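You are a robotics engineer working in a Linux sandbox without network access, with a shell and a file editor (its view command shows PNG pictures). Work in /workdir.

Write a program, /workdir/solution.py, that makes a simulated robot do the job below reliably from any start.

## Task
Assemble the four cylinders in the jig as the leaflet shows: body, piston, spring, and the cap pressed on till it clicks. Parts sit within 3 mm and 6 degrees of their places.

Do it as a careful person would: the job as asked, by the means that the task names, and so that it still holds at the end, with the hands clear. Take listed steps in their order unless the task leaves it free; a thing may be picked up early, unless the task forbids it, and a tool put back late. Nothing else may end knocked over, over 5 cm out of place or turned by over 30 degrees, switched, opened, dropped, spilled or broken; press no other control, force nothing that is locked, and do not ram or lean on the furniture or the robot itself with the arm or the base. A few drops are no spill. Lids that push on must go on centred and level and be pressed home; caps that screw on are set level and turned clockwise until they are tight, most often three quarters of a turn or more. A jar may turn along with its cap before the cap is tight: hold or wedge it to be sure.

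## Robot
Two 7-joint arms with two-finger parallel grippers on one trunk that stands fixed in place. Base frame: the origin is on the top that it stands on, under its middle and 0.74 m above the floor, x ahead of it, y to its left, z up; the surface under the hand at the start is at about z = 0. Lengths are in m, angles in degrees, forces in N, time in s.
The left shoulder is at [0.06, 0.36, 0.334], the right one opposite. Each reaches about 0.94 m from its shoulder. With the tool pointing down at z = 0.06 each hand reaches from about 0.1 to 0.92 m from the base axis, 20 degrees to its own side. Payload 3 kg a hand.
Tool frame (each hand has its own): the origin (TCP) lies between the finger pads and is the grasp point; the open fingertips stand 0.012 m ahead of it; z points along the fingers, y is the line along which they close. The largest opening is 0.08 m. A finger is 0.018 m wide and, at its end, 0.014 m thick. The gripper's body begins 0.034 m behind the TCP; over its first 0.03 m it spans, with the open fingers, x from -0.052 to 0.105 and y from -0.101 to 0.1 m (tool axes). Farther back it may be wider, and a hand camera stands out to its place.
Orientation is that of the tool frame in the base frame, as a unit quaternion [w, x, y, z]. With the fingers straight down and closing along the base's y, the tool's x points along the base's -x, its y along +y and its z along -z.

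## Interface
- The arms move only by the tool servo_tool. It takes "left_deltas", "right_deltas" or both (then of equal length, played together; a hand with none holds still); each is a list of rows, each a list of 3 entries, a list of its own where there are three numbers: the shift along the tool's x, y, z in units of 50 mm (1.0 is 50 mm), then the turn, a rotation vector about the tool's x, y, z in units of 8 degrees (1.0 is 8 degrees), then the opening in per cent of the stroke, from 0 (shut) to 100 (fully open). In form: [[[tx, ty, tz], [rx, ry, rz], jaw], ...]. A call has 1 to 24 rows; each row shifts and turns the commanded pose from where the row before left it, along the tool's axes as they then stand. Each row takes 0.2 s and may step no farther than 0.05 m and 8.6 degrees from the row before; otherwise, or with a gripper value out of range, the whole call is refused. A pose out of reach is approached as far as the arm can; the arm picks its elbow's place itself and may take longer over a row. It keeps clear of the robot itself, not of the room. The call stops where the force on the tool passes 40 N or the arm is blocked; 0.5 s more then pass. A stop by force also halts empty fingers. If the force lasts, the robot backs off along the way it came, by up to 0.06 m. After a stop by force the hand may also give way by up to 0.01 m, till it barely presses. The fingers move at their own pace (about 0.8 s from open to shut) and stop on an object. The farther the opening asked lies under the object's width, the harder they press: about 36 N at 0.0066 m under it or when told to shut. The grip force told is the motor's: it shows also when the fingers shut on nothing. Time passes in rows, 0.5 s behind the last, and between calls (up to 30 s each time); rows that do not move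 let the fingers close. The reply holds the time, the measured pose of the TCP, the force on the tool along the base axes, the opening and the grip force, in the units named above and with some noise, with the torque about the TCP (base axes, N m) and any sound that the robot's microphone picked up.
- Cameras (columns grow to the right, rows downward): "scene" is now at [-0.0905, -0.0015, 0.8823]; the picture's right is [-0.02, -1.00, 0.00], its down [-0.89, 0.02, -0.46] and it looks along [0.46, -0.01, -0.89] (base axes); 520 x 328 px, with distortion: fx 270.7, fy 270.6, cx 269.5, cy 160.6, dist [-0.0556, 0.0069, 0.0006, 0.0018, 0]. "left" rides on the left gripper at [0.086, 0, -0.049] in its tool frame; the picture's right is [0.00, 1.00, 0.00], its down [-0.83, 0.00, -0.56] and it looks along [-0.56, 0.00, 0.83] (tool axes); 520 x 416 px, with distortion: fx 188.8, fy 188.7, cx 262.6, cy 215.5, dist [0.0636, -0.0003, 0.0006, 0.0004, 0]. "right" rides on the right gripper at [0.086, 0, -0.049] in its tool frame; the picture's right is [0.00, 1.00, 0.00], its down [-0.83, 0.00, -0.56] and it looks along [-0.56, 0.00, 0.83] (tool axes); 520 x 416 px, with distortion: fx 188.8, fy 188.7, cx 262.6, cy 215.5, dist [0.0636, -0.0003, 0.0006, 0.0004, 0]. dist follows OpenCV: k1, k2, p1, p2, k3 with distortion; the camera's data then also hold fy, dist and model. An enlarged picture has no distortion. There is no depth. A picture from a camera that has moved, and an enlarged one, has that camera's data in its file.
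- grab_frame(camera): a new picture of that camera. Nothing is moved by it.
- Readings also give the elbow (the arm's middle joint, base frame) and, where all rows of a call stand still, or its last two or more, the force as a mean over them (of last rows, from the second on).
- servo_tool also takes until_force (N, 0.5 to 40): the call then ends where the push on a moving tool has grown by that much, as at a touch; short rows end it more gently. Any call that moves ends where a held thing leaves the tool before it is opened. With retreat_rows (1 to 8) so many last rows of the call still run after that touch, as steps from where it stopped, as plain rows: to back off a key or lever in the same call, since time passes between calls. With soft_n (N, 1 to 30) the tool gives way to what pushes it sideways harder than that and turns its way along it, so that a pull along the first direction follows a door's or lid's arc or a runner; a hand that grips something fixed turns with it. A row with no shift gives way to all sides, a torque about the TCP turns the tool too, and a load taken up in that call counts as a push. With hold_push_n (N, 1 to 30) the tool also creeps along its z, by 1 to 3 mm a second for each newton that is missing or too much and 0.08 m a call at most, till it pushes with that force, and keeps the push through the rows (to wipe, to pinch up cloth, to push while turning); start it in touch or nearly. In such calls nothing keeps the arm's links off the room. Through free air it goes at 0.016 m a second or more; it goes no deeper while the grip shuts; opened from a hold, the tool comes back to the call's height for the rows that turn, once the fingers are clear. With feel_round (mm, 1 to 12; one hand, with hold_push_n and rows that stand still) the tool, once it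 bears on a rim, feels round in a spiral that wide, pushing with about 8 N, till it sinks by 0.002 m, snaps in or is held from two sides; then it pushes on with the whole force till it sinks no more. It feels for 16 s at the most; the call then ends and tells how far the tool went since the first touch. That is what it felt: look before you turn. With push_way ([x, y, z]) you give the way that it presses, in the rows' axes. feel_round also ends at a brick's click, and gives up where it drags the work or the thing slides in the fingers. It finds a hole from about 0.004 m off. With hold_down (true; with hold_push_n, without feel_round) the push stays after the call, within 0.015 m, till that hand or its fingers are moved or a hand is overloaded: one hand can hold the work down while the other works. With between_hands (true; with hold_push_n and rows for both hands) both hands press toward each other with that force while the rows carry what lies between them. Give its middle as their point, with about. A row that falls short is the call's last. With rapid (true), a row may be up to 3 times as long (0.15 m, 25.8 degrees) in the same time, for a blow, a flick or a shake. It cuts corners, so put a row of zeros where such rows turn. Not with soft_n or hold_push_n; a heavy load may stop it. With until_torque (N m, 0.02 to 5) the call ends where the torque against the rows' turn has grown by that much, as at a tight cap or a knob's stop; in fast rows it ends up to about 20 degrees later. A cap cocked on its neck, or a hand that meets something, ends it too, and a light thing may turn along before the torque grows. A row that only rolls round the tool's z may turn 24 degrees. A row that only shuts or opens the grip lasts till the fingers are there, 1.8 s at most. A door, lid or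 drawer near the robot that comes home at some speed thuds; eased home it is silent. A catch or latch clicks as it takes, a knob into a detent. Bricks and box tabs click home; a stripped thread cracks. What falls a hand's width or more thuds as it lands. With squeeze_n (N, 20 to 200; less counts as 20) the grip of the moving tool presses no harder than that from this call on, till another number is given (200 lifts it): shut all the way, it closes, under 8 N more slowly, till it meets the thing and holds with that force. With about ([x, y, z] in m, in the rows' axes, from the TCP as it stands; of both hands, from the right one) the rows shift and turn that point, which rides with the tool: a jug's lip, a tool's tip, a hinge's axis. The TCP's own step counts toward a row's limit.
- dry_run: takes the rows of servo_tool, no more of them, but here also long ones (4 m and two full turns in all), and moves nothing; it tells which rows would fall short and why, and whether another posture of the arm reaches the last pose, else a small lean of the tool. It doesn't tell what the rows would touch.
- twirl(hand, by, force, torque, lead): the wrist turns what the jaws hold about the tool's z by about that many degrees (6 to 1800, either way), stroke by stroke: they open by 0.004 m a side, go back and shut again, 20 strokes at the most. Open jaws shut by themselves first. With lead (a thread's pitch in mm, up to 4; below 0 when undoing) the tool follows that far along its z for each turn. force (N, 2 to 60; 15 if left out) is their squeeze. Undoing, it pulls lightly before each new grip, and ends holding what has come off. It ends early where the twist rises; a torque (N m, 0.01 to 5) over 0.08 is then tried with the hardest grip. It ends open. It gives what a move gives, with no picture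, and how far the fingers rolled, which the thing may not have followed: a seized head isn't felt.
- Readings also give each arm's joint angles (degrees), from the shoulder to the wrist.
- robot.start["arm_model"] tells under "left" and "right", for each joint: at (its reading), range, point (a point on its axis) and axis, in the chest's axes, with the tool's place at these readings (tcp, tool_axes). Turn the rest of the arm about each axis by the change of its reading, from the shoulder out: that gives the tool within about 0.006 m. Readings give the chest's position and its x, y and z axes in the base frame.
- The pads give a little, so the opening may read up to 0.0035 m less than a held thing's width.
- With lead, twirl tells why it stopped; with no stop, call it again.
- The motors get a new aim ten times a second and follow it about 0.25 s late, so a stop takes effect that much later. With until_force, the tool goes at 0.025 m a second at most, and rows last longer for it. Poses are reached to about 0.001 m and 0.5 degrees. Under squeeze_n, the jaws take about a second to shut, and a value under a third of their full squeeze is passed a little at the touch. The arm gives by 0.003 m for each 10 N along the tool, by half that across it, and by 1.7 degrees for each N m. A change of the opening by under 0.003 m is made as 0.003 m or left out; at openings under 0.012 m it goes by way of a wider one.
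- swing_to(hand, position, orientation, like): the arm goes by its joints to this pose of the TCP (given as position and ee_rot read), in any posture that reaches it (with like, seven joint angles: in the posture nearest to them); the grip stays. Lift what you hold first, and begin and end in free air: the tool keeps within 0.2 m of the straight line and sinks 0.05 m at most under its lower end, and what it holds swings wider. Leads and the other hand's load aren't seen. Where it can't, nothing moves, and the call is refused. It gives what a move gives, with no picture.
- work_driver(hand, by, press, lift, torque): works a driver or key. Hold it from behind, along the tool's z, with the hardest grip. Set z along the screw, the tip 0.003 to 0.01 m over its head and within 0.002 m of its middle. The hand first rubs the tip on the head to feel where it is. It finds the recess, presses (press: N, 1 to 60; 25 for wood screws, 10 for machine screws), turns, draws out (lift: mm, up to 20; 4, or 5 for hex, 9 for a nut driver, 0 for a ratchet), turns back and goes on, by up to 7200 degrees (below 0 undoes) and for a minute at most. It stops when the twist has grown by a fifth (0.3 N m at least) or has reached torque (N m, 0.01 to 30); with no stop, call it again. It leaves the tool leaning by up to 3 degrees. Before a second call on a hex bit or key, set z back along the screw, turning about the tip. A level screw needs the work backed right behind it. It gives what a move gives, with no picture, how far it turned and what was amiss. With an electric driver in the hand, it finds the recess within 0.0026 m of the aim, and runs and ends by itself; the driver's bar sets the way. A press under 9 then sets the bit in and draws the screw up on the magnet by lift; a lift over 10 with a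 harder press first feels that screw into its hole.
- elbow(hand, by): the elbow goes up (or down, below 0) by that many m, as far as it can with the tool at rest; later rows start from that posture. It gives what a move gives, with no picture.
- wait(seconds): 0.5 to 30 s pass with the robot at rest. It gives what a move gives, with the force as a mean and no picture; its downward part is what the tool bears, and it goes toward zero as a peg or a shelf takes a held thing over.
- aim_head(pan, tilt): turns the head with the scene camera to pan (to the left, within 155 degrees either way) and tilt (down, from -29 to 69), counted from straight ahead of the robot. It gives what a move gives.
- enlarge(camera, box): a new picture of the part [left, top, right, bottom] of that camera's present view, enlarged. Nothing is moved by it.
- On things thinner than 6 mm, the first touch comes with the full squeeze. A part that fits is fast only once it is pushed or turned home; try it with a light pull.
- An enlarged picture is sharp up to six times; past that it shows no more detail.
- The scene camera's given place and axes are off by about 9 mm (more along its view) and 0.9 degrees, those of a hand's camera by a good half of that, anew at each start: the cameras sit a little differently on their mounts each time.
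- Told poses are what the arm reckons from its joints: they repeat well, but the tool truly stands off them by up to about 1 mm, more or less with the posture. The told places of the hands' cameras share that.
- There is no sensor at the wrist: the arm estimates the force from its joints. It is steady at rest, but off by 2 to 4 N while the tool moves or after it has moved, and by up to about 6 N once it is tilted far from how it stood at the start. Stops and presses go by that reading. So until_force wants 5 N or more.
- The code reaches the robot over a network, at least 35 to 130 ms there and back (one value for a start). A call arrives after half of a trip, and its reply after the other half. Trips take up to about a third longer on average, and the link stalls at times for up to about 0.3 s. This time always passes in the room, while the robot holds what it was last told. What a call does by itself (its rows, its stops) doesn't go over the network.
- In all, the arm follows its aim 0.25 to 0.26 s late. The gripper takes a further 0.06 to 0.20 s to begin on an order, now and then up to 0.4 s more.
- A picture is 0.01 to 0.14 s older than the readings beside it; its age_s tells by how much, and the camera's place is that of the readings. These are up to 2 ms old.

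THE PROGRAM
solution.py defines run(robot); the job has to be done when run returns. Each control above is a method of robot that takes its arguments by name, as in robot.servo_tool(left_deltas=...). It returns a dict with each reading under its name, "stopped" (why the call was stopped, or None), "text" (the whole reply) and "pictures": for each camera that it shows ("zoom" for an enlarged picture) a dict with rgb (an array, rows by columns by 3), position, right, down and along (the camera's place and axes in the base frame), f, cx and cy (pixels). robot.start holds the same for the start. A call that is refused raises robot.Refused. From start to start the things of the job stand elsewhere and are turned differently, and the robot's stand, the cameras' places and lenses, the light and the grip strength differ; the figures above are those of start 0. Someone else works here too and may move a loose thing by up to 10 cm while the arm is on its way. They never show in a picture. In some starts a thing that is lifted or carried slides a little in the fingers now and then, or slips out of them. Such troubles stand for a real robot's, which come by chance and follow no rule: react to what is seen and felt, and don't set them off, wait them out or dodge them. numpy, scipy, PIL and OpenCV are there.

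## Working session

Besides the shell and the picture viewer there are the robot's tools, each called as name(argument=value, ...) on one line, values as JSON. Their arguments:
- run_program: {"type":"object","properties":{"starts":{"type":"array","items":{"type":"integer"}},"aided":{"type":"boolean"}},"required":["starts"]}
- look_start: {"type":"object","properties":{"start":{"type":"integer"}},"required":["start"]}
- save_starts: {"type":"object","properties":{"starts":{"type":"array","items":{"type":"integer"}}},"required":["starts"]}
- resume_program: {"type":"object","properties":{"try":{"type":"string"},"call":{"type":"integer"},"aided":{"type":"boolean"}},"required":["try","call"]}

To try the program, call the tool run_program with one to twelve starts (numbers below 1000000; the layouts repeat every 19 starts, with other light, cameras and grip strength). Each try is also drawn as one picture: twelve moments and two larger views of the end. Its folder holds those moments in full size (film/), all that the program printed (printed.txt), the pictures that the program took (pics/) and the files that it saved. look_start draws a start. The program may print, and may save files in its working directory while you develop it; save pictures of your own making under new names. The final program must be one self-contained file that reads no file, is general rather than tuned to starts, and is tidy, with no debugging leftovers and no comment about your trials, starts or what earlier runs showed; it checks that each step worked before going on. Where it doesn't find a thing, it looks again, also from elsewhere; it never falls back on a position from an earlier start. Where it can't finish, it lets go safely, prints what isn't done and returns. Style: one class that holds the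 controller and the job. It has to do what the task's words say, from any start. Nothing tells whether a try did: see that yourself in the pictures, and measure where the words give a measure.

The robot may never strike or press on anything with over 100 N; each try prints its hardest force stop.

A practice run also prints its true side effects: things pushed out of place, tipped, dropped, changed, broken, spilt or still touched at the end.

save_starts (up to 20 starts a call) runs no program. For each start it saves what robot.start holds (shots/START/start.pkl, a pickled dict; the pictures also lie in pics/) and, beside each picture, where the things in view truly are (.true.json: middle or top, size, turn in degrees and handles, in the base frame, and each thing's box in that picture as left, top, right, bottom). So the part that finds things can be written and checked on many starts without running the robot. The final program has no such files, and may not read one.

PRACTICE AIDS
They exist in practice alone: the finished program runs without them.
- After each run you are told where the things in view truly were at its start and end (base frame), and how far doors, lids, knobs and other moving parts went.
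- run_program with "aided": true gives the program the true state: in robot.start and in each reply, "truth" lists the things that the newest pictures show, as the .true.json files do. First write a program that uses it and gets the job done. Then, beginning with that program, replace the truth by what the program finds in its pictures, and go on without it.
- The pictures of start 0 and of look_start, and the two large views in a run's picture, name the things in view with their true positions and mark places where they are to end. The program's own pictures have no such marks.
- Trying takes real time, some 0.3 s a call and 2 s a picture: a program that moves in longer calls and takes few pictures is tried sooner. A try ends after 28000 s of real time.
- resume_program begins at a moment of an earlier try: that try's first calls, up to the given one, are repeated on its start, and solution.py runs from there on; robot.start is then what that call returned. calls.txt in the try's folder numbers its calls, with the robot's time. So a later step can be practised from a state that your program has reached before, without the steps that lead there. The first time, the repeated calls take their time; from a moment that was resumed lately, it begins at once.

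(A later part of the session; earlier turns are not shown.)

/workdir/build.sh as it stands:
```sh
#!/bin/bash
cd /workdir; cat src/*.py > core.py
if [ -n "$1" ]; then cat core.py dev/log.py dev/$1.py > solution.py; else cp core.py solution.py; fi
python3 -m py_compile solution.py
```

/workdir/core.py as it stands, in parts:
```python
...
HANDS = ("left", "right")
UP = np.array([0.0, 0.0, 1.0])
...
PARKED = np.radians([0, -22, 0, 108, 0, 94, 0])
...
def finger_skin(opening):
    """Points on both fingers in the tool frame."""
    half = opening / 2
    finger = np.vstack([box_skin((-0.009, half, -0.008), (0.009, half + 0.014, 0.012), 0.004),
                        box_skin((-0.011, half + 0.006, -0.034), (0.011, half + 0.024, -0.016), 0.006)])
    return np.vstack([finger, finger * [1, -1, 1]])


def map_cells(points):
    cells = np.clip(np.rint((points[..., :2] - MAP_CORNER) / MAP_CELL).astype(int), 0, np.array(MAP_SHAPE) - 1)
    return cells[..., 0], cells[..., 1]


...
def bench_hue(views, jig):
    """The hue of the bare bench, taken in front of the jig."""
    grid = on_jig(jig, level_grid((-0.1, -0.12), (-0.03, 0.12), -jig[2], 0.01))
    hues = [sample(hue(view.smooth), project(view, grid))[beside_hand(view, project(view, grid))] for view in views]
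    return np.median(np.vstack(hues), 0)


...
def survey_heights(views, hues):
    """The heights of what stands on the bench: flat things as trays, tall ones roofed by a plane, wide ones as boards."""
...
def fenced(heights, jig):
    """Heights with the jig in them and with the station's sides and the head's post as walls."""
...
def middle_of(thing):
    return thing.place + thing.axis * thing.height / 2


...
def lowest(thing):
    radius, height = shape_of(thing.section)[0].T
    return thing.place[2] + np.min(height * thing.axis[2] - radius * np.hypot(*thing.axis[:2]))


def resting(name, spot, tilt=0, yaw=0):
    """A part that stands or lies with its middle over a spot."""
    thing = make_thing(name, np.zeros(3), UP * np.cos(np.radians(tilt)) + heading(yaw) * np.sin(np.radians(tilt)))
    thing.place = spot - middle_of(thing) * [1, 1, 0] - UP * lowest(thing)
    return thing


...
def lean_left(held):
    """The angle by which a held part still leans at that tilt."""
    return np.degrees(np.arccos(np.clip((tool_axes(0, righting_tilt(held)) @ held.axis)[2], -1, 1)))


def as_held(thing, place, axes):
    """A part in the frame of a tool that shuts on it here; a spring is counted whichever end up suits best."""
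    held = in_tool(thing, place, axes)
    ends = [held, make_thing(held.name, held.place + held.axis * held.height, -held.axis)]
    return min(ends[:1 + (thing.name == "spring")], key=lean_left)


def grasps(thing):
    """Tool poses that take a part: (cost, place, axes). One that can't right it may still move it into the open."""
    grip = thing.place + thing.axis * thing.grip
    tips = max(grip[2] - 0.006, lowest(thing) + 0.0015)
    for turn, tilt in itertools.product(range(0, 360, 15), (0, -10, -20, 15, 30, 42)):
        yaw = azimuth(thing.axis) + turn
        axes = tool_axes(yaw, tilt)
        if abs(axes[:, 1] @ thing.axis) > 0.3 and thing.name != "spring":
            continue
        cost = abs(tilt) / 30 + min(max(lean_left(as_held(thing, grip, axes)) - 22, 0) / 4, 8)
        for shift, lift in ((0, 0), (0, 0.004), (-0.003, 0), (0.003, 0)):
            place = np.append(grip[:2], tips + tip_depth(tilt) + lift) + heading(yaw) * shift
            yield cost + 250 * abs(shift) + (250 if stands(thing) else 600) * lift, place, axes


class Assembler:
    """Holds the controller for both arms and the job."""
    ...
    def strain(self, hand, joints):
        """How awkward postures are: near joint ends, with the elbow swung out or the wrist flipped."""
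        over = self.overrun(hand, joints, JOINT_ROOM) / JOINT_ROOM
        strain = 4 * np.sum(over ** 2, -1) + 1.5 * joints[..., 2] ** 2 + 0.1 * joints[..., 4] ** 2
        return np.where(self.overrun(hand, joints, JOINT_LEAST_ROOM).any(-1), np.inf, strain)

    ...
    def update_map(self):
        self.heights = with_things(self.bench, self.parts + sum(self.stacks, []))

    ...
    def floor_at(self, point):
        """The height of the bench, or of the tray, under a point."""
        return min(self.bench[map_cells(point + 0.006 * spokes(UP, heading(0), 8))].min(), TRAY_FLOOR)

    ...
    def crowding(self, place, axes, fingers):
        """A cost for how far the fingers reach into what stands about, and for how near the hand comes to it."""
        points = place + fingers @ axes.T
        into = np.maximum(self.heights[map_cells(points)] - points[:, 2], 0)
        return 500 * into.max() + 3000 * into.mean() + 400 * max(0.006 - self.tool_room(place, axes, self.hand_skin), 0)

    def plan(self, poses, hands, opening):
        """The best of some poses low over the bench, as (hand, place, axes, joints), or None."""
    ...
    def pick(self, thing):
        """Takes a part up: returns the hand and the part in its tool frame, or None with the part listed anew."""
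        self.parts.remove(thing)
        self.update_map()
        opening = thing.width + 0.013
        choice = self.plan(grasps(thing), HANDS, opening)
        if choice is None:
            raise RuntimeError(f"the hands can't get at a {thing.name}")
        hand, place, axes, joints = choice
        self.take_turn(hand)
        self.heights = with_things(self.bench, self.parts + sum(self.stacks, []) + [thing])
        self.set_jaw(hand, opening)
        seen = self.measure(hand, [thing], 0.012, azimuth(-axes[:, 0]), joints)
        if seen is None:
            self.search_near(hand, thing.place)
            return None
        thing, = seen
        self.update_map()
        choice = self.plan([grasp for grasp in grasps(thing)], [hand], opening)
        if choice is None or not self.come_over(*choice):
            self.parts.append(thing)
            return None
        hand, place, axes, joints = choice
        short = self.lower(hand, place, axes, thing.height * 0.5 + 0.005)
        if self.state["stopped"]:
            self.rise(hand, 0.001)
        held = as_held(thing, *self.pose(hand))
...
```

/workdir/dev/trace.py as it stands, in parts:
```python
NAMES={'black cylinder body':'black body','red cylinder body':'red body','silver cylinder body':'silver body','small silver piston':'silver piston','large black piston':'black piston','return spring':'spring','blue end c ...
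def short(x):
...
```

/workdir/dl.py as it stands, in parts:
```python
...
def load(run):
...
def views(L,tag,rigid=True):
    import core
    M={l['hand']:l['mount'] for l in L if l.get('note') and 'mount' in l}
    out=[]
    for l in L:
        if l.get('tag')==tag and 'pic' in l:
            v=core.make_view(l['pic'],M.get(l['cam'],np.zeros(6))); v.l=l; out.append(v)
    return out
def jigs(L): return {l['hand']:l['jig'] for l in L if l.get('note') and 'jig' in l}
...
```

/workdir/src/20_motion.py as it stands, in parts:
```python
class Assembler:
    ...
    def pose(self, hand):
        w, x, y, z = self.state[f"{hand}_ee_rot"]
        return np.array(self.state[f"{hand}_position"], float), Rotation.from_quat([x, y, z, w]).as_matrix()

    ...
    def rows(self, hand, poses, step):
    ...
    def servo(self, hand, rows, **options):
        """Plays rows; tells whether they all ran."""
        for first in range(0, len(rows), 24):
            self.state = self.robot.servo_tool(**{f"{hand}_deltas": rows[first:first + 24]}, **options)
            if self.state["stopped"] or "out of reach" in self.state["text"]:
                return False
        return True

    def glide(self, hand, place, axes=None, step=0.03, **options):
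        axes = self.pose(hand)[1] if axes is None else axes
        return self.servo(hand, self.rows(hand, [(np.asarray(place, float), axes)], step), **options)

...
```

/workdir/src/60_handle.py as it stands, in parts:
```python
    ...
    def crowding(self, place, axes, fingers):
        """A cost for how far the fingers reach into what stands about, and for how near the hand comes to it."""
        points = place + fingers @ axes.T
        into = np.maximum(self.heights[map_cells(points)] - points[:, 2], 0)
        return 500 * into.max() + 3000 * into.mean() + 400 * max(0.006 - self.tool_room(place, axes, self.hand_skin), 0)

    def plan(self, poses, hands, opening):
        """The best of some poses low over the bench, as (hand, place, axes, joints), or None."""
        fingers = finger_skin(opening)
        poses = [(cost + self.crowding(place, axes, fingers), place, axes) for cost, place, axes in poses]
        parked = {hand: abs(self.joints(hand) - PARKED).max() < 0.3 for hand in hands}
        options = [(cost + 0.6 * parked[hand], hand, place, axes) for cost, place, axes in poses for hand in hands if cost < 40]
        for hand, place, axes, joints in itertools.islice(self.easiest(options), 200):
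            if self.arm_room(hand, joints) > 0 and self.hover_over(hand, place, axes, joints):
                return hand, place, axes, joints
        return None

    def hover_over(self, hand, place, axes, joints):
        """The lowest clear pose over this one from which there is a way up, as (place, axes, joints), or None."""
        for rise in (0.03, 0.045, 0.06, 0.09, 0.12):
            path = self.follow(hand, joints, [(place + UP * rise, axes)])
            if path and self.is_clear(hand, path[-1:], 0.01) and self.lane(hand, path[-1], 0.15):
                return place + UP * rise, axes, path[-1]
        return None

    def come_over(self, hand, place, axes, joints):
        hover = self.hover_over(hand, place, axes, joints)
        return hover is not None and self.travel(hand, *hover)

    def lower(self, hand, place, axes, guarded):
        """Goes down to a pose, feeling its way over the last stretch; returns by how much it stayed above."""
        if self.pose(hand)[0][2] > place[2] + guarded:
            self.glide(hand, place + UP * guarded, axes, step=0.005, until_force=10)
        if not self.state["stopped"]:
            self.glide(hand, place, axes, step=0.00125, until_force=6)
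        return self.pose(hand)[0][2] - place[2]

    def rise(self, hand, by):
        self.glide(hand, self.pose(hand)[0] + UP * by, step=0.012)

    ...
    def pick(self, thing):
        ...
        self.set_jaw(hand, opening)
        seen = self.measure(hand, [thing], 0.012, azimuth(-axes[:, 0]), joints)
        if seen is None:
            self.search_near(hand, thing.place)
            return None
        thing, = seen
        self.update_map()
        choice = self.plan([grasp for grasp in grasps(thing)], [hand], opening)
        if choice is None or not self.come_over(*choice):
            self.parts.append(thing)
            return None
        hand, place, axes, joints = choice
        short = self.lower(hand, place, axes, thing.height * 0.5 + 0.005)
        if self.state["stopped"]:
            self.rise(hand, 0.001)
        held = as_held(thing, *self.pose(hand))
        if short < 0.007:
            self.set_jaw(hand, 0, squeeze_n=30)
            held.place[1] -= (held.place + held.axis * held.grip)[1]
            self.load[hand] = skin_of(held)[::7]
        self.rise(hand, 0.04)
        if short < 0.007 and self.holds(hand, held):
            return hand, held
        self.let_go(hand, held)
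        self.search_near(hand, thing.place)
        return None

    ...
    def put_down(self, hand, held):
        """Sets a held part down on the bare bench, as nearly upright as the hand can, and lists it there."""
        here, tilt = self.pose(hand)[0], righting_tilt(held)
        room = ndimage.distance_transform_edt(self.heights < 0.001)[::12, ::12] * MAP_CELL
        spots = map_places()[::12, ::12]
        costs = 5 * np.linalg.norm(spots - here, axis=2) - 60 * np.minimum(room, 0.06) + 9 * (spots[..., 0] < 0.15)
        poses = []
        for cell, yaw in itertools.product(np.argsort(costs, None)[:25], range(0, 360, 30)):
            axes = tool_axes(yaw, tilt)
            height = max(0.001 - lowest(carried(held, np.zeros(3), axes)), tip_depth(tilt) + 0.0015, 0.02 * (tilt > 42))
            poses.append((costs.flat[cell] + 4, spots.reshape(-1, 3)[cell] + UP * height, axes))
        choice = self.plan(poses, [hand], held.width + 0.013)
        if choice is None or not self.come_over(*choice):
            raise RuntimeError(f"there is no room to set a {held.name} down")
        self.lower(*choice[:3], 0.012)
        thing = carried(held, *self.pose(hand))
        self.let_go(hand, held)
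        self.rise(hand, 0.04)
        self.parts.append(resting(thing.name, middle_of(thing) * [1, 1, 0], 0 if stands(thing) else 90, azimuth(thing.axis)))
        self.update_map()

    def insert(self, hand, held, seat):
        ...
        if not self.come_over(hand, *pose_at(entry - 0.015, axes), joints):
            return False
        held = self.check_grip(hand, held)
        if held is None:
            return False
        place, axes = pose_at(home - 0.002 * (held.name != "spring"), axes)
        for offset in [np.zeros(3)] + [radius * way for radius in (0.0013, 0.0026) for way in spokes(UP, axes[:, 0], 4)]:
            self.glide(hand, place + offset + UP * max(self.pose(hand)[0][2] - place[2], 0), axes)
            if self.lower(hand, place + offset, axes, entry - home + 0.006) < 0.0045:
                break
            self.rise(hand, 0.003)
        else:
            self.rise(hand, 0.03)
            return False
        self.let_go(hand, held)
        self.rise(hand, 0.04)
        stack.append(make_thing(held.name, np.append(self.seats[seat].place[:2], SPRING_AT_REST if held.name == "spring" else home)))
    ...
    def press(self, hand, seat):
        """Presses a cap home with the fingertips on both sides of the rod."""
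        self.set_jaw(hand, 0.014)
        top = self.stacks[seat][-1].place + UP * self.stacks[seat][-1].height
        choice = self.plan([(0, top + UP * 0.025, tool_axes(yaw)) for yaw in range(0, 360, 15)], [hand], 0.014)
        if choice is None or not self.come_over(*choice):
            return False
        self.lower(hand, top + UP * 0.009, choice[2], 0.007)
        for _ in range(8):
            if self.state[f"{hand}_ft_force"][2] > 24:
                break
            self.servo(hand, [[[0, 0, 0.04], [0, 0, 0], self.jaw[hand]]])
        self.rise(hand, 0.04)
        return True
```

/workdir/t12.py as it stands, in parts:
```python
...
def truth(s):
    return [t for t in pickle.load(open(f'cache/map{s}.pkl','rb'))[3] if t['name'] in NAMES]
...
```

```bash
cd /workdir; python3 - <<'E'
def sub(f,a,b):
    s=open(f).read(); assert a in s,(f,a); open(f,'w').write(s.replace(a,b,1))
sub('src/60_handle.py','self.parts.remove(thing)','self.parts = [other for other in self.parts if other is not thing]')
sub('src/60_handle.py','[grasp for grasp in grasps(thing)]','grasps(thing)')
E
./build.sh trace; cat > t26.py <<'E'
# offline planning check on the cached layouts
from t12 import *
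import core
class Fake:
    class Refused(Exception): pass
    def __init__(s,k): s.start=pickle.load(open(f'shots/{k}/start.pkl','rb'))
exec(open('dev/trace.py').read().split('def run')[0])
for s in map(int,sys.argv[1:]):
    L=load(f'cache/s{s}'); J=jigs(L); a=Assembler(Fake(s)); a.jig=J
    V=views(L,'survey'); hues=[bench_hue([w for w in V if w.l['cam']==v.l['cam']],J[v.l['cam']]) for v in V]
    a.bench=fenced(survey_heights(V,hues),J['left']); a.state=dict(a.state)
    for h in HANDS: a.state[h+'_joint angles']=np.degrees(PARKED)
    T=truth(s); parts=[resting(NAMES[t['name']],np.array(t['centre'][:2]+[t['foot_top_z'][0] if t['tilt']<45 else t['centre'][2]-0.007]),t['tilt']*(t['tilt']>45),t['yaw']+90) for t in T]
    for th in parts:
        if th.name=='spring': th.place+=UP*(a.floor_at(middle_of(th))-lowest(th))
        a.parts=[p for p in parts if p is not th]; a.update_map(); t0=time.time()
        for h in HANDS: a.state[h+'_opening']=th.width+0.013
        c=a.plan(grasps(th),HANDS,th.width+0.013)
        if c is None: print(s,short(th),None); continue
        cr=a.crowding(c[1],c[2],finger_skin(th.width+0.013)); ll=lean_left(as_held(th,c[1],c[2]))
        if cr>0.7 or abs(c[2][2,0])>0.01 or a.strain(c[0],c[3])>1.5: print(s,short(th),short(c),'crowd %.1f strain %.1f lean %.0f'%(cr,a.strain(c[0],c[3]),ll),'%.1fs'%(time.time()-t0))
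E
ls shots | head -30 | tr '\n' ' '; (python3 t26.py 0 1 2 3 4 5 6 7 8 9 > v/o1.txt 2>&1 & python3 t26.py 10 11 12 13 14 15 16 17 18 > v/o2.txt 2>&1; wait); cat v/o1.txt v/o2.txt | cut -c1-210
```

```text
0 1 10 11 12 13 14 15 16 17 18 2 3 4 5 6 7 8 9 0 <spring [396.4, 67.3, 7.0] ax[-0.92, 0.39, 0.0]> [left, [390.0, 70.0, 19.9], R(yaw -23 tilt -20), q[56, 29, -8, 154, 14, -21, 13]] crowd 0.7 strain 0.2 lean 24 0.2s
0 <spring [521.0, -101.0, 0.0] ax[0.0, 0.0, 1.0]> [left, [521.0, -101.0, 14.9], R(yaw -15 tilt -10), q[47, 44, -2, 107, -10, 20, 40]] crowd 0.0 strain 0.0 lean 0 0.2s
0 <spring [389.0, 241.0, 0.0] ax[0.0, 0.0, 1.0]> [right, [389.0, 244.0, 15.4], R(yaw 90 tilt 15), q[64, 57, -2, 75, -6, 61, -23]] crowd 0.0 strain 0.0 lean 0 0.2s
0 <spring [512.0, 30.0, 0.0] ax[0.0, 0.0, 1.0]> [right, [512.0, 30.0, 16.4], R(yaw -150 tilt 30), q[51, 42, -6, 128, 15, -19, -178]] crowd 0.0 strain 0.0 lean 0 0.2s
0 <cap [219.0, -415.0, 4.0] ax[0.0, 0.0, 1.0]> [right, [219.0, -415.0, 23.4], R(yaw -45 tilt 42), q[-24, 14, -3, 166, 19, 42, -1]] crowd 0.0 strain 0.1 lean 0 0.2s
0 <cap [287.0, -412.0, 4.0] ax[0.0, 0.0, 1.0]> [left, [287.0, -412.0, 21.9], R(yaw -120 tilt -10), q[72, 72, 2, 51, 8, 51, -53]] crowd 0.0 strain 0.0 lean 0 0.2s
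0 <cap [355.0, -408.0, 4.0] ax[0.0, 0.0, 1.0]> [left, [355.0, -408.0, 21.9], R(yaw -75 tilt -10), q[68, 76, 2, 44, -1, 50, -6]] crowd 0.0 strain 0.0 lean 0 0.2s
1 <spring [515.0, 34.0, 0.0] ax[0.0, 0.0, 1.0]> [right, [515.0, 34.0, 14.9], R(yaw 15 tilt -10), q[42, 39, -2, 119, -13, 14, 39]] crowd 0.0 strain 0.0 lean 0 0.2s
1 <cap [184.0, -272.0, 4.0] ax[0.0, 0.0, 1.0]> [left, [186.6, -270.5, 22.9], R(yaw -150 tilt -20), q[73, 43, 4, 106, 35, 30, -104]] crowd 1.3 strain 0.0 lean 0 0.2s
1 <spring [132.6, -214.9, 7.0] ax[0.48, -0.87, 0.0]> [right, [135.3, -218.1, 16.4], R(yaw 104 tilt 42), q[56, 16, 15, 167, -39, 42, 8]] crowd 2.2 strain 0.4 lean 30 0.2s
1 <spring [396.2, -336.1, 7.0] ax[-0.17, -0.98, 0.0]> [left, [395.0, -343.0, 15.9], R(yaw -100 tilt -20), q[62, 61, 2, 75, 21, 29, -54]] crowd 0.0 strain 0.0 lean 24 0.1s
2 <black piston [308.0, -442.0, 4.0] ax[0.0, 0.0, 1.0]> [left, [308.0, -442.0, 44.4], R(yaw -90 tilt -20), q[72, 71, 0, 53, 11, 37, -25]] crowd 0.0 strain 0.0 lean 0 0.5s
2 <cap [232.0, -559.0, 4.0] ax[0.0, 0.0, 1.0]> [right, [232.0, -559.0, 22.9], R(yaw 135 tilt -20), q[-47, 12, -2, 165, -2, 23, -181]] crowd 0.0 strain 0.0 lean 0 0.3s
2 <spring [430.0, 95.1, 11.0] ax[1.0, -0.02, 0.0]> [left, [437.0, 95.0, 23.9], R(yaw -16 tilt -20), q[47, 29, -3, 149, 26, -18, 2]] crowd 2.1 strain 0.0 lean 28 0.1s
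3 <black piston [200.0, -244.0, 4.0] ax[0.0, 0.0, 1.0]> [left, [200.0, -244.0, 43.4], R(yaw -105 tilt -10), q[75, 36, 2, 116, 11, 19, -39]] crowd 0.0 strain 0.0 lean 0 0.2s
3 <silver body [263.0, 322.0, 4.0] ax[0.0, 0.0, 1.0]> [right, [263.0, 322.0, 33.4], R(yaw 120 tilt -10), q[72, 50, 1, 91, 13, 33, -58]] crowd 0.0 strain 0.0 lean 0 0.2s
3 <cap [272.0, -403.0, 4.0] ax[0.0, 0.0, 1.0]> [left, [272.0, -403.0, 22.9], R(yaw -135 tilt -20), q[72, 66, 0, 62, 25, 45, -80]] crowd 0.0 strain 0.0 lean 0 0.2s
3 <cap [340.0, -407.0, 4.0] ax[0.0, 0.0, 1.0]> [left, [340.0, -407.0, 21.9], R(yaw -60 tilt -10), q[71, 73, -1, 49, -1, 48, 11]] crowd 0.0 strain 0.0 lean 0 0.2s
3 <spring [144.0, -102.0, 0.0] ax[0.0, 0.0, 1.0]> [left, [144.0, -102.0, 14.9], R(yaw 105 tilt -10), q[79, 28, 1, 134, 1, 28, -176]] crowd 0.0 strain 0.0 lean 0 0.4s
4 <spring [506.0, 133.0, 0.0] ax[0.0, 0.0, 1.0]> [right, [506.0, 133.0, 20.4], R(yaw -150 tilt 30), q[68, 48, -15, 114, 22, -8, -173]] crowd 5.5 strain 0.1 lean 0 0.2s
4 <silver body [223.0, 382.0, 4.0] ax[0.0, 0.0, 1.0]> [left, [223.0, 382.0, 34.9], R(yaw 45 tilt 42), q[-11, 10, -7, 169, 28, 44, -1]] crowd 0.0 strain 0.7 lean 0 0.4s
4 <spring [130.0, 63.0, 0.0] ax[0.0, 0.0, 1.0]> [left, [130.0, 63.0, 14.9], R(yaw -150 tilt -10), q[48, 22, 9, 165, -51, -9, -44]] crowd 0.0 strain 0.1 lean 0 1.3s
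5 <spring [582.0, -365.2, 7.0] ax[-1.0, 0.03, 0.0]> [right, [577.6, -363.6, 15.9], R(yaw 28 tilt -20), q[-25, 35, 15, 138, -32, -9, -10]] crowd 1.0 strain 0.1 lean 38 0.2s
5 <cap [316.0, -390.0, 4.0] ax[0.0, 0.0, 1.0]> [left, [316.0, -390.0, 21.9], R(yaw -45 tilt -10), q[71, 66, 1, 63, -7, 43, 32]] crowd 0.0 strain 0.0 lean 0 0.2s
5 <spring [373.3, -323.0, 7.0] ax[0.1, 0.99, 0.0]> [left, [373.7, -319.0, 15.9], R(yaw -96 tilt -20), q[62, 56, 3, 87, 21, 22, -51]] crowd 0.4 strain 0.0 lean 24 0.2s
6 <spring [515.0, 184.0, 0.0] ax[0.0, 0.0, 1.0]> [right, [515.0, 184.0, 20.4], R(yaw -150 tilt 30), q[51, 50, -6, 98, -59, 5, -104]] crowd 8.5 strain 0.1 lean 0 0.2s
6 <cap [232.0, -309.0, 4.0] ax[0.0, 0.0, 1.0]> [left, [232.0, -309.0, 22.9], R(yaw -120 tilt -20), q[72, 47, 4, 100, 32, 22, -75]] crowd 0.0 strain 0.0 lean 0 0.2s
6 <spring [313.0, -173.0, 4.0] ax[0.0, 0.0, 1.0]> [left, [313.0, -173.0, 22.9], R(yaw -75 tilt -10), q[64, 36, 1, 123, 7, 11, -16]] crowd 0.0 strain 0.0 lean 0 0.2s
7 <spring [536.0, 281.0, 0.0] ax[0.0, 0.0, 1.0]> [left, [536.0, 281.0, 14.9], R(yaw -120 tilt -10), q[8, 28, 1, 135, 24, 22, -133]] crowd 0.0 strain 0.0 lean 0 0.2s
7 <cap [288.0, -359.0, 4.0] ax[0.0, 0.0, 1.0]> [left, [288.0, -359.0, 21.9], R(yaw -135 tilt -10), q[71, 60, 0, 73, 13, 43, -73]] crowd 0.0 strain 0.0 lean 0 0.2s
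7 <cap [492.0, -363.0, 4.0] ax[0.0, 0.0, 1.0]> [right, [492.0, -363.0, 22.4], R(yaw 45 tilt 15), q[3, 24, -2, 140, -20, 28, -25]] crowd 0.0 strain 0.0 lean 0 0.2s
8 <spring [486.0, 268.0, 0.0] ax[0.0, 0.0, 1.0]> None
8 <silver body [287.0, 376.0, 4.0] ax[0.0, 0.0, 1.0]> [right, [287.0, 376.0, 33.4], R(yaw 90 tilt -10), q[73, 59, -1, 74, 6, 37, -22]] crowd 0.0 strain 0.0 lean 0 0.4s
8 <spring [363.1, -59.8, 7.0] ax[0.98, -0.17, 0.0]> [left, [370.0, -61.0, 15.9], R(yaw 170 tilt -20), q[49, 35, 2, 118, 18, 43, -154]] crowd 0.0 strain 0.0 lean 24 0.2s
8 <cap [271.0, -335.0, 4.0] ax[0.0, 0.0, 1.0]> [left, [271.0, -335.0, 21.9], R(yaw -150 tilt -10), q[71, 55, 1, 81, 14, 43, -89]] crowd 0.0 strain 0.0 lean 0 0.2s
8 <cap [472.0, -373.0, 4.0] ax[0.0, 0.0, 1.0]> [right, [472.0, -373.0, 21.9], R(yaw 120 tilt -10), q[-4, 22, 2, 147, 25, 19, -145]] crowd 0.0 strain 0.0 lean 0 0.2s
9 <cap [212.0, -305.0, 4.0] ax[0.0, 0.0, 1.0]> [left, [212.0, -305.0, 22.9], R(yaw -135 tilt -20), q[72, 47, 4, 99, 33, 28, -89]] crowd 0.0 strain 0.0 lean 0 0.2s
9 <spring [130.0, 196.0, 0.0] ax[0.0, 0.0, 1.0]> [right, [130.0, 196.0, 15.9], R(yaw 105 tilt -20), q[63, 37, 14, 132, -17, -6, -15]] crowd 0.0 strain 0.1 lean 0 0.3s
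10 <silver body [261.0, 414.0, 4.0] ax[0.0, 0.0, 1.0]> [right, [261.0, 414.0, 34.4], R(yaw 135 tilt -20), q[71, 67, 3, 60, 21, 46, -77]] crowd 0.0 strain 0.0 lean 0 0.3s
10 <spring [482.2, -60.6, 7.0] ax[0.41, -0.91, 0.0]> [right, [483.1, -64.7, 16.4], R(yaw 129 tilt 42), q[44, 35, 1, 122, -63, 49, -30]] crowd 2.4 strain 0.1 lean 30 0.2s
10 <black body [332.0, 421.0, 4.0] ax[0.0, 0.0, 1.0]> [right, [332.0, 421.0, 33.4], R(yaw 75 tilt -10), q[70, 76, 1, 42, 0, 52, -4]] crowd 0.0 strain 0.0 lean 0 0.3s
10 <cap [220.0, -279.0, 4.0] ax[0.0, 0.0, 1.0]> [left, [220.0, -279.0, 21.9], R(yaw -150 tilt -10), q[73, 45, 2, 101, 16, 32, -89]] crowd 0.0 strain 0.0 lean 0 0.1s
11 <silver body [357.0, 396.0, 4.0] ax[0.0, 0.0, 1.0]> [right, [357.0, 396.0, 33.4], R(yaw 60 tilt -10), q[70, 70, -2, 54, 0, 46, 9]] crowd 0.0 strain 0.0 lean 0 0.3s
11 <cap [202.0, -276.0, 4.0] ax[0.0, 0.0, 1.0]> [left, [202.0, -276.0, 22.9], R(yaw -150 tilt -20), q[72, 44, 3, 103, 34, 32, -104]] crowd 0.0 strain 0.0 lean 0 0.2s
11 <cap [394.0, -346.0, 4.0] ax[0.0, 0.0, 1.0]> [left, [394.0, -346.0, 21.9], R(yaw -60 tilt -10), q[65, 62, 0, 70, -2, 38, 6]] crowd 0.0 strain 0.0 lean 0 0.2s
12 <cap [279.0, -528.0, 4.0] ax[0.0, 0.0, 1.0]> [right, [279.0, -528.0, 22.4], R(yaw -30 tilt 15), q[-38, 12, 0, 166, -7, 17, -1]] crowd 0.0 strain 0.0 lean 0 0.3s
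12 <cap [405.0, -476.0, 4.0] ax[0.0, 0.0, 1.0]> [right, [405.0, -476.0, 21.9], R(yaw -15 tilt -10), q[-20, 21, 1, 164, -2, -15, -3]] crowd 0.0 strain 0.0 lean 0 0.2s
12 <spring [281.0, 44.0, 0.0] ax[0.0, 0.0, 1.0]> [right, [281.0, 44.0, 14.9], R(yaw 75 tilt -10), q[53, 27, 6, 147, -5, -4, -11]] crowd 0.0 strain 0.0 lean 0 0.2s
12 <spring [171.0, 92.0, 0.0] ax[0.0, 0.0, 1.0]> [right, [171.0, 92.0, 15.4], R(yaw 75 tilt 15), q[76, 29, 0, 131, 1, 35, 1]] crowd 0.0 strain 0.0 lean 0 0.6s
12 <cap [216.0, -554.0, 4.0] ax[0.0, 0.0, 1.0]> [right, [216.0, -554.0, 23.4], R(yaw -45 tilt 30), q[-50, 14, 0, 160, -4, 36, -1]] crowd 0.0 strain 0.0 lean 0 0.4s
13 <black body [305.0, 433.0, 4.0] ax[0.0, 0.0, 1.0]> [right, [305.0, 433.0, 34.4], R(yaw 90 tilt -20), q[72, 69, 1, 58, 9, 34, -25]] crowd 0.0 strain 0.0 lean 0 0.5s
13 <cap [227.0, -285.0, 4.0] ax[0.0, 0.0, 1.0]> [left, [227.0, -285.0, 21.9], R(yaw -120 tilt -10), q[74, 45, 1, 103, 14, 26, -58]] crowd 0.0 strain 0.0 lean 0 0.2s
13 <spring [406.9, -48.9, 7.0] ax[-0.99, -0.16, 0.0]> [right, [400.0, -50.0, 15.9], R(yaw -171 tilt -20), q[39, 29, 1, 130, 16, 39, -163]] crowd 0.0 strain 0.0 lean 24 0.2s
13 <silver body [233.0, 437.0, 4.0] ax[0.0, 0.0, 1.0]> [right, [233.0, 437.0, 34.9], R(yaw -30 tilt 30), q[64, 79, 21, 41, 10, 57, 92]] crowd 0.0 strain 0.2 lean 0 0.4s
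14 <cap [348.0, -313.0, 4.0] ax[0.0, 0.0, 1.0]> [left, [348.0, -313.0, 21.9], R(yaw -45 tilt -10), q[67, 54, 0, 87, -7, 31, 28]] crowd 0.0 strain 0.0 lean 0 0.2s
14 <cap [552.0, -311.0, 4.0] ax[0.0, 0.0, 1.0]> [right, [552.0, -311.0, 21.9], R(yaw 45 tilt -10), q[4, 28, 5, 138, 33, 7, -70]] crowd 0.0 strain 0.0 lean 0 0.2s
14 <spring [207.0, 283.0, 0.0] ax[0.0, 0.0, 1.0]> [right, [207.0, 283.0, 14.9], R(yaw 120 tilt -10), q[75, 45, 2, 104, 14, 24, -56]] crowd 0.0 strain 0.0 lean 0 0.2s
15 <spring [390.0, -183.0, 4.0] ax[0.0, 0.0, 1.0]> [left, [390.0, -183.0, 20.4], R(yaw -90 tilt 30), q[64, 57, -2, 76, -12, 75, -22]] crowd 0.0 strain 0.0 lean 0 0.2s
15 <silver body [257.0, 433.0, 4.0] ax[0.0, 0.0, 1.0]> [right, [257.0, 433.0, 34.9], R(yaw -45 tilt 30), q[71, 70, 1, 55, 36, 47, 94]] crowd 0.0 strain 0.0 lean 0 0.9s
15 <spring [436.0, 209.0, 0.0] ax[0.0, 0.0, 1.0]> [left, [436.0, 209.0, 15.4], R(yaw -90 tilt 15), q[25, 23, -3, 146, -37, 21, -32]] crowd 0.0 strain 0.0 lean 0 0.2s
15 <black body [327.0, 414.0, 4.0] ax[0.0, 0.0, 1.0]> [right, [327.0, 414.0, 33.4], R(yaw 75 tilt -10), q[70, 72, 1, 50, 0, 48, -4]] crowd 0.0 strain 0.0 lean 0 0.3s
15 <spring [467.0, 47.5, 7.0] ax[-1.0, 0.07, 0.0]> [right, [460.0, 48.0, 15.9], R(yaw -4 tilt -20), q[57, 36, -13, 124, -45, 11, 95]] crowd 0.0 strain 0.1 lean 24 0.2s
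15 <cap [253.0, -334.0, 4.0] ax[0.0, 0.0, 1.0]> [left, [253.0, -334.0, 22.4], R(yaw -30 tilt 15), q[71, 62, 1, 65, 10, 64, 37]] crowd 0.0 strain 0.0 lean 0 0.2s
15 <cap [446.0, -269.0, 4.0] ax[0.0, 0.0, 1.0]> [left, [446.0, -269.0, 21.9], R(yaw -30 tilt -10), q[60, 55, -1, 84, -7, 32, 35]] crowd 0.0 strain 0.0 lean 0 0.2s
16 <spring [576.0, 326.0, 0.0] ax[0.0, 0.0, 1.0]> [left, [576.0, 326.0, 14.9], R(yaw -150 tilt -10), q[2, 32, 1, 125, 10, 31, -156]] crowd 0.0 strain 0.0 lean 0 0.2s
16 <silver body [261.0, 370.0, 4.0] ax[0.0, 0.0, 1.0]> [right, [261.0, 370.0, 33.4], R(yaw 165 tilt -10), q[72, 62, 2, 66, 11, 53, -99]] crowd 0.0 strain 0.0 lean 0 0.2s
17 <silver body [251.0, 315.0, 4.0] ax[0.0, 0.0, 1.0]> [right, [251.0, 315.0, 33.4], R(yaw 120 tilt -10), q[73, 48, 0, 94, 14, 31, -58]] crowd 0.0 strain 0.0 lean 0 0.2s
17 <spring [484.0, 92.0, 0.0] ax[0.0, 0.0, 1.0]> [right, [484.0, 92.0, 19.9], R(yaw 45 tilt -20), q[48, 40, -1, 121, 0, -2, 2]] crowd 1.0 strain 0.0 lean 0 0.2s
17 <cap [349.0, -402.0, 4.0] ax[0.0, 0.0, 1.0]> [right, [349.0, -402.0, 22.4], R(yaw -30 tilt 15), q[-10, 13, 2, 163, 17, 18, 6]] crowd 0.0 strain 0.0 lean 0 0.2s
17 <spring [343.0, 42.0, 0.0] ax[0.0, 0.0, 1.0]> [right, [346.0, 42.0, 15.9], R(yaw 0 tilt -20), q[87, 34, -31, 139, -32, 2, 94]] crowd 2.6 strain 0.5 lean 0 0.2s
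18 <spring [502.0, 70.0, 0.0] ax[0.0, 0.0, 1.0]> [right, [502.0, 70.0, 20.4], R(yaw -150 tilt 30), q[57, 43, -7, 123, 26, -16, -183]] crowd 3.8 strain 0.0 lean 0 0.2s
18 <cap [334.0, -387.0, 4.0] ax[0.0, 0.0, 1.0]> [left, [334.0, -387.0, 21.9], R(yaw -120 tilt -10), q[68, 69, 0, 56, 10, 49, -58]] crowd 0.0 strain 0.0 lean 0 0.2s
18 <spring [371.5, 263.8, 11.0] ax[0.21, -0.98, 0.0]> [left, [373.6, 254.1, 19.9], R(yaw -78 tilt -20), q[23, 17, 0, 155, 103, 17, -157]] crowd 1.6 strain 0.3 lean 24 0.3s
18 <spring [350.0, -124.0, 0.0] ax[0.0, 0.0, 1.0]> [left, [350.0, -124.0, 14.9], R(yaw 0 tilt -10), q[62, 35, -3, 124, -24, 17, 81]] crowd 0.0 strain 0.0 lean 0 0.2s
```

```bash
cd /workdir; python3 - <<'E'
def sub(f,a,b):
    s=open(f).read(); assert a in s,(f,a); open(f,'w').write(s.replace(a,b,1))
f='src/60_handle.py'
sub(f,"into = np.maximum(self.heights[map_cells(points)] - points[:, 2], 0)","into = np.clip(self.heights[map_cells(points)] - points[:, 2], 0, 0.02)")
sub(f," for hand in hands if cost < 40]"," for hand in hands]")
sub(f,"(0.03, 0.045, 0.06, 0.09, 0.12)","(0.02, 0.035, 0.05, 0.07, 0.1, 0.14)")
sub(f,'''    def lower(self, hand, place, axes, guarded):
        """Goes down to a pose, feeling its way over the last stretch; returns by how much it stayed above."""
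        if self.pose(hand)[0][2] > place[2] + guarded:
            self.glide(hand, place + UP * guarded, axes, step=0.005, until_force=10)
        if not self.state["stopped"]:
            self.glide(hand, place, axes, step=0.00125, until_force=6)
''','''    def lower(self, hand, place, axes, stretch):
        """Goes down to a pose, feeling its way over the last stretch; returns by how much it stayed above."""
        if self.pose(hand)[0][2] < (place + stretch)[2] or self.glide(hand, place + stretch, axes, step=0.005, until_force=10):
            self.glide(hand, place, axes, step=0.00125, until_force=6)
''')
sub(f,'''        if choice is None or not self.come_over(*choice):
            self.parts.append(thing)
            return None
        hand, place, axes, joints = choice
        short = self.lower(hand, place, axes, thing.height * 0.5 + 0.005)
''','''        if choice is None or not self.come_over(hand, choice[1] - 0.018 * choice[2][:, 2], *choice[2:]):
            self.parts.append(thing)
            return None
        hand, place, axes, joints = choice
        short = self.lower(hand, place, axes, -0.018 * axes[:, 2])
''')
sub(f,'''        self.rise(hand, 0.04)
        if short < 0.007 and''','''        raised = self.pose(hand)[0] + UP * 0.014
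        self.servo(hand, self.rows(hand, [(raised, axes), (raised - 0.025 * axes[:, 2], axes)], 0.01))
        if short < 0.007 and''')
sub(f,"self.lower(*choice[:3], 0.012)","self.lower(*choice[:3], UP * 0.012)")
sub(f,"axes, entry - home + 0.006) <","axes, UP * (entry - home + 0.006)) <")
sub(f,"choice[2], 0.007)","choice[2], UP * 0.007)")
E
./build.sh trace; python3 t26.py 8 | grep 486
```

```text
8 <spring [486.0, 268.0, 0.0] ax[0.0, 0.0, 1.0]> [left, [485.2, 270.9, 16.4], R(yaw 105 tilt 42), q[12, 26, -9, 141, 95, 43, 20]] crowd 47.0 strain 0.3 lean 0 0.2s
```

run_program(starts=[0,2,3,7], aided=true)

```text
start 0: the program ran to its end; ended at 261 s after 202 calls; force stops 0; side effects: cy piston3 is still touched; picture: runs/016_start0/film.png
truly, at the start (base frame, m): black cylinder body middle [0.368, 0.18, 0.041], turned -90.0 degrees; small silver piston middle [0.397, -0.223, 0.024], turned -91.0 degrees; return spring middle [0.39, 0.07, 0.007], turned 67.0 degrees; red cylinder body middle [0.431, 0.343, 0.017], turned -89.0 degrees; large black piston middle [0.277, -0.22, 0.024], turned -91.0 degrees; return spring middle [0.521, -0.101, 0.007], turned -16.0 degrees; silver cylinder body middle [0.287, 0.341, 0.017], turned -89.0 degrees; large black piston middle [0.457, -0.225, 0.024], turned -91.0 degrees; return spring middle [0.389, 0.241, 0.007], turned -171.0 degrees; black cylinder body middle [0.359, 0.342, 0.017], turned -89.0 degrees; small silver piston middle [0.337, -0.222, 0.024], turned -91.0 degrees; return spring middle [0.512, 0.03, 0.007], turned 144.0 degrees; blue end cap middle [0.219, -0.415, 0.01], turned -87.0 degrees; blue end cap middle [0.287, -0.412, 0.01], turned -87.0 degrees; blue end cap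 middle [0.355, -0.408, 0.01], turned -87.0 degrees; blue end cap middle [0.423, -0.405, 0.01], turned -87.0 degrees
truly, at the end (base frame, m): black cylinder body middle [0.298, 0.083, 0.027], turned -90.0 degrees; small silver piston middle [0.397, -0.223, 0.024], turned -91.0 degrees; return spring middle [0.39, 0.07, 0.007], turned 67.0 degrees; red cylinder body middle [0.297, 0.014, 0.027], turned -100.0 degrees; large black piston middle [0.277, -0.22, 0.024], turned -91.0 degrees; return spring middle [0.521, -0.101, 0.007], turned -16.0 degrees; silver cylinder body middle [0.298, -0.053, 0.027], turned -30.0 degrees; large black piston middle [0.457, -0.225, 0.024], turned -91.0 degrees; black cylinder body middle [0.297, -0.122, 0.027], turned -89.0 degrees; small silver piston middle [0.337, -0.222, 0.062], turned -91.0 degrees; return spring middle [0.512, 0.03, 0.007], turned 144.0 degrees; blue end cap middle [0.219, -0.415, 0.01], turned -87.0 degrees; blue end cap middle [0.287, -0.412, 0.01], turned -87.0 degrees; blue end cap middle [0.355, -0.408, 0.01], turned -87.0 degrees; blue end cap middle [0.423, -0.405, 0.01], turned -87.0 degrees; long green tray middle [0.367, -0.222, 0.005], turned -91.0 degrees
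Traceback (most recent call last):
  File "solution.py", line 1467, in run
    a.assemble()
    ~~~~~~~~~~^^
  File "solution.py", line 1365, in assemble
    self.add_part(seat)
    ~~~~~~~~~~~~~^^^^^^
  File "solution.py", line 1443, in g
    try: out = f(*args, **kw)
               ~^^^^^^^^^^^^^
  File "solution.py", line 1351, in add_part
    self.put_down(hand, held)
    ~~~~~~~~~~~~~^^^^^^^^^^^^
  File "solution.py", line 1443, in g
    try: out = f(*args, **kw)
               ~^^^^^^^^^^^^^
  File "solution.py", line 1272, in put_down
    raise RuntimeError(f"there is no room to set a {held.name} down")
RuntimeError: there is no room to set a silver piston down
stacks [1, 1, 1, 1] calls 202 pics 78 time 260.9

start 2: the program ran to its end; ended at 876 s after 594 calls; force stops 0; side effects: none; picture: runs/016_start2/film.png
truly, at the start (base frame, m): black cylinder body middle [0.368, -0.02, 0.041], turned -90.0 degrees; small silver piston middle [0.428, -0.44, 0.024], turned -89.0 degrees; red cylinder body middle [0.405, 0.117, 0.017], turned -91.0 degrees; large black piston middle [0.308, -0.442, 0.024], turned -89.0 degrees; silver cylinder body middle [0.261, 0.119, 0.017], turned -91.0 degrees; large black piston middle [0.488, -0.44, 0.024], turned -89.0 degrees; return spring middle [0.483, -0.168, 0.007], turned 33.0 degrees; black cylinder body middle [0.333, 0.118, 0.017], turned -91.0 degrees; small silver piston middle [0.368, -0.441, 0.024], turned -89.0 degrees; return spring middle [0.507, -0.661, 0.007], turned 70.0 degrees; blue end cap middle [0.232, -0.559, 0.01], turned -98.0 degrees; blue end cap middle [0.299, -0.568, 0.01], turned -98.0 degrees; blue end cap middle [0.367, -0.577, 0.01], turned -98.0 degrees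; blue end cap middle [0.434, -0.586, 0.01], turned -98.0 degrees; leaflet middle [0.648, -0.296, 0.133], turned -91.0 degrees; long green tray middle [0.398, -0.441, 0.005], turned -89.0 degrees
truly, at the end (base frame, m): black cylinder body middle [0.298, -0.117, 0.027], turned -75.0 degrees; small silver piston middle [0.428, -0.44, 0.024], turned -89.0 degrees; return spring middle [0.437, 0.095, 0.01], turned -91.0 degrees; red cylinder body middle [0.261, 0.008, 0.013], turned 0.0 degrees; large black piston middle [0.308, -0.442, 0.024], turned -89.0 degrees; silver cylinder body middle [0.529, 0.128, 0.013], turned -45.0 degrees; large black piston middle [0.488, -0.44, 0.024], turned -89.0 degrees; return spring middle [0.483, -0.168, 0.007], turned 33.0 degrees; black cylinder body middle [0.589, 0.219, 0.013], turned -45.0 degrees; small silver piston middle [0.298, -0.118, 0.037], turned -59.0 degrees; return spring middle [0.507, -0.661, 0.007], turned 70.0 degrees; blue end cap middle [0.299, -0.568, 0.01], turned -98.0 degrees; blue end cap middle [0.367, -0.577, 0.01], turned -98.0 degrees; blue end cap middle [0.434, -0.586, 0.01], turned -98.0 degrees
stacks [2, 0, 0, 0] calls 594 pics 128 time 876.3

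start 3: the program ran to its end; ended at 489 s after 352 calls; force stops 0; side effects: none; picture: runs/016_start3/film.png
truly, at the start (base frame, m): black cylinder body middle [0.368, 0.18, 0.041], turned -90.0 degrees; small silver piston middle [0.318, -0.262, 0.024], turned -98.0 degrees; return spring middle [0.49, 0.386, 0.007], turned -73.0 degrees; red cylinder body middle [0.406, 0.308, 0.017], turned -96.0 degrees; large black piston middle [0.2, -0.244, 0.024], turned -98.0 degrees; silver cylinder body middle [0.263, 0.322, 0.017], turned -96.0 degrees; large black piston middle [0.378, -0.271, 0.024], turned -98.0 degrees; return spring middle [0.464, -0.088, 0.007], turned -82.0 degrees; black cylinder body middle [0.334, 0.315, 0.017], turned -96.0 degrees; small silver piston middle [0.259, -0.253, 0.024], turned -98.0 degrees; blue end cap middle [0.272, -0.403, 0.01], turned -93.0 degrees; blue end cap middle [0.34, -0.407, 0.01], turned -93.0 degrees; blue end cap middle [0.408, -0.411, 0.01], turned -93.0 degrees; blue end cap middle [0.476, -0.415, 0.01], turned -93.0 degrees; pressure gauge middle [0.473, 0.437, 0.027], turned -90.0 degrees; leaflet middle [0.642, -0.08, 0.133], turned -90.0 degrees
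truly, at the end (base frame, m): black cylinder body middle [0.298, 0.083, 0.027], turned -135.0 degrees; small silver piston middle [0.297, -0.121, 0.037], turned -83.0 degrees; return spring middle [0.49, 0.386, 0.007], turned -73.0 degrees; red cylinder body middle [0.297, 0.014, 0.027], turned -50.0 degrees; large black piston middle [0.2, -0.244, 0.024], turned -98.0 degrees; return spring middle [0.144, -0.102, 0.007], turned -27.0 degrees; silver cylinder body middle [0.299, -0.054, 0.027], turned -81.0 degrees; large black piston middle [0.378, -0.271, 0.024], turned -98.0 degrees; return spring middle [0.464, -0.088, 0.007], turned -82.0 degrees; black cylinder body middle [0.298, -0.122, 0.027], turned -138.0 degrees; small silver piston middle [0.298, 0.083, 0.037], turned -114.0 degrees; return spring middle [0.148, -0.019, 0.007], turned -20.0 degrees; blue end cap middle [0.272, -0.403, 0.01], turned -93.0 degrees; blue end cap middle [0.34, -0.407, 0.01], turned -93.0 degrees; blue end cap middle [0.408, -0.411, 0.01], turned -93.0 degrees; blue end cap middle [0.476, -0.415, 0.01], turned -93.0 degrees
stacks [2, 1, 1, 2] calls 352 pics 114 time 489.1

start 7: the program ran to its end; ended at 754 s after 505 calls; force stops 0; side effects: none; picture: runs/016_start7/film.png
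truly, at the start (base frame, m): black cylinder body middle [0.368, 0.18, 0.041], turned -90.0 degrees; small silver piston middle [0.33, -0.215, 0.024], turned -84.0 degrees; red cylinder body middle [0.458, 0.327, 0.017], turned -90.0 degrees; large black piston middle [0.211, -0.227, 0.024], turned -84.0 degrees; return spring middle [0.536, 0.281, 0.007], turned -65.0 degrees; silver cylinder body middle [0.314, 0.327, 0.017], turned -90.0 degrees; large black piston middle [0.39, -0.21, 0.024], turned -84.0 degrees; black cylinder body middle [0.386, 0.327, 0.017], turned -90.0 degrees; small silver piston middle [0.271, -0.221, 0.024], turned -84.0 degrees; blue end cap middle [0.288, -0.359, 0.01], turned -91.0 degrees; blue end cap middle [0.356, -0.36, 0.01], turned -91.0 degrees; blue end cap middle [0.424, -0.362, 0.01], turned -91.0 degrees; blue end cap middle [0.492, -0.363, 0.01], turned -91.0 degrees; leaflet middle [0.634, -0.082, 0.133], turned -89.0 degrees; spring holder middle [0.413, -0.02, 0.009], turned -90.0 degrees; pressure gauge middle [0.473, 0.437, 0.027], turned -90.0 degrees
truly, at the end (base frame, m): black cylinder body middle [0.299, 0.082, 0.027], turned -106.0 degrees; small silver piston middle [0.299, 0.082, 0.037], turned -55.0 degrees; return spring middle [0.297, 0.012, 0.029], turned 155.0 degrees; red cylinder body middle [0.298, 0.014, 0.027], turned -151.0 degrees; large black piston middle [0.299, -0.054, 0.037], turned -53.0 degrees; return spring middle [0.299, -0.122, 0.029], turned -122.0 degrees; silver cylinder body middle [0.299, -0.054, 0.027], turned -105.0 degrees; large black piston middle [0.298, 0.013, 0.037], turned -56.0 degrees; return spring middle [0.299, 0.083, 0.029], turned -68.0 degrees; black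 cylinder body middle [0.298, -0.121, 0.027], turned -9.0 degrees; small silver piston middle [0.299, -0.121, 0.037], turned -87.0 degrees; blue end cap middle [0.299, 0.082, 0.042], turned 74.0 degrees; blue end cap middle [0.298, 0.013, 0.043], turned -166.0 degrees; blue end cap middle [0.299, -0.054, 0.043], turned -76.0 degrees; blue end cap middle [0.299, -0.121, 0.043], turned -62.0 degrees
stacks [4, 4, 4, 4] calls 505 pics 134 time 753.9
```

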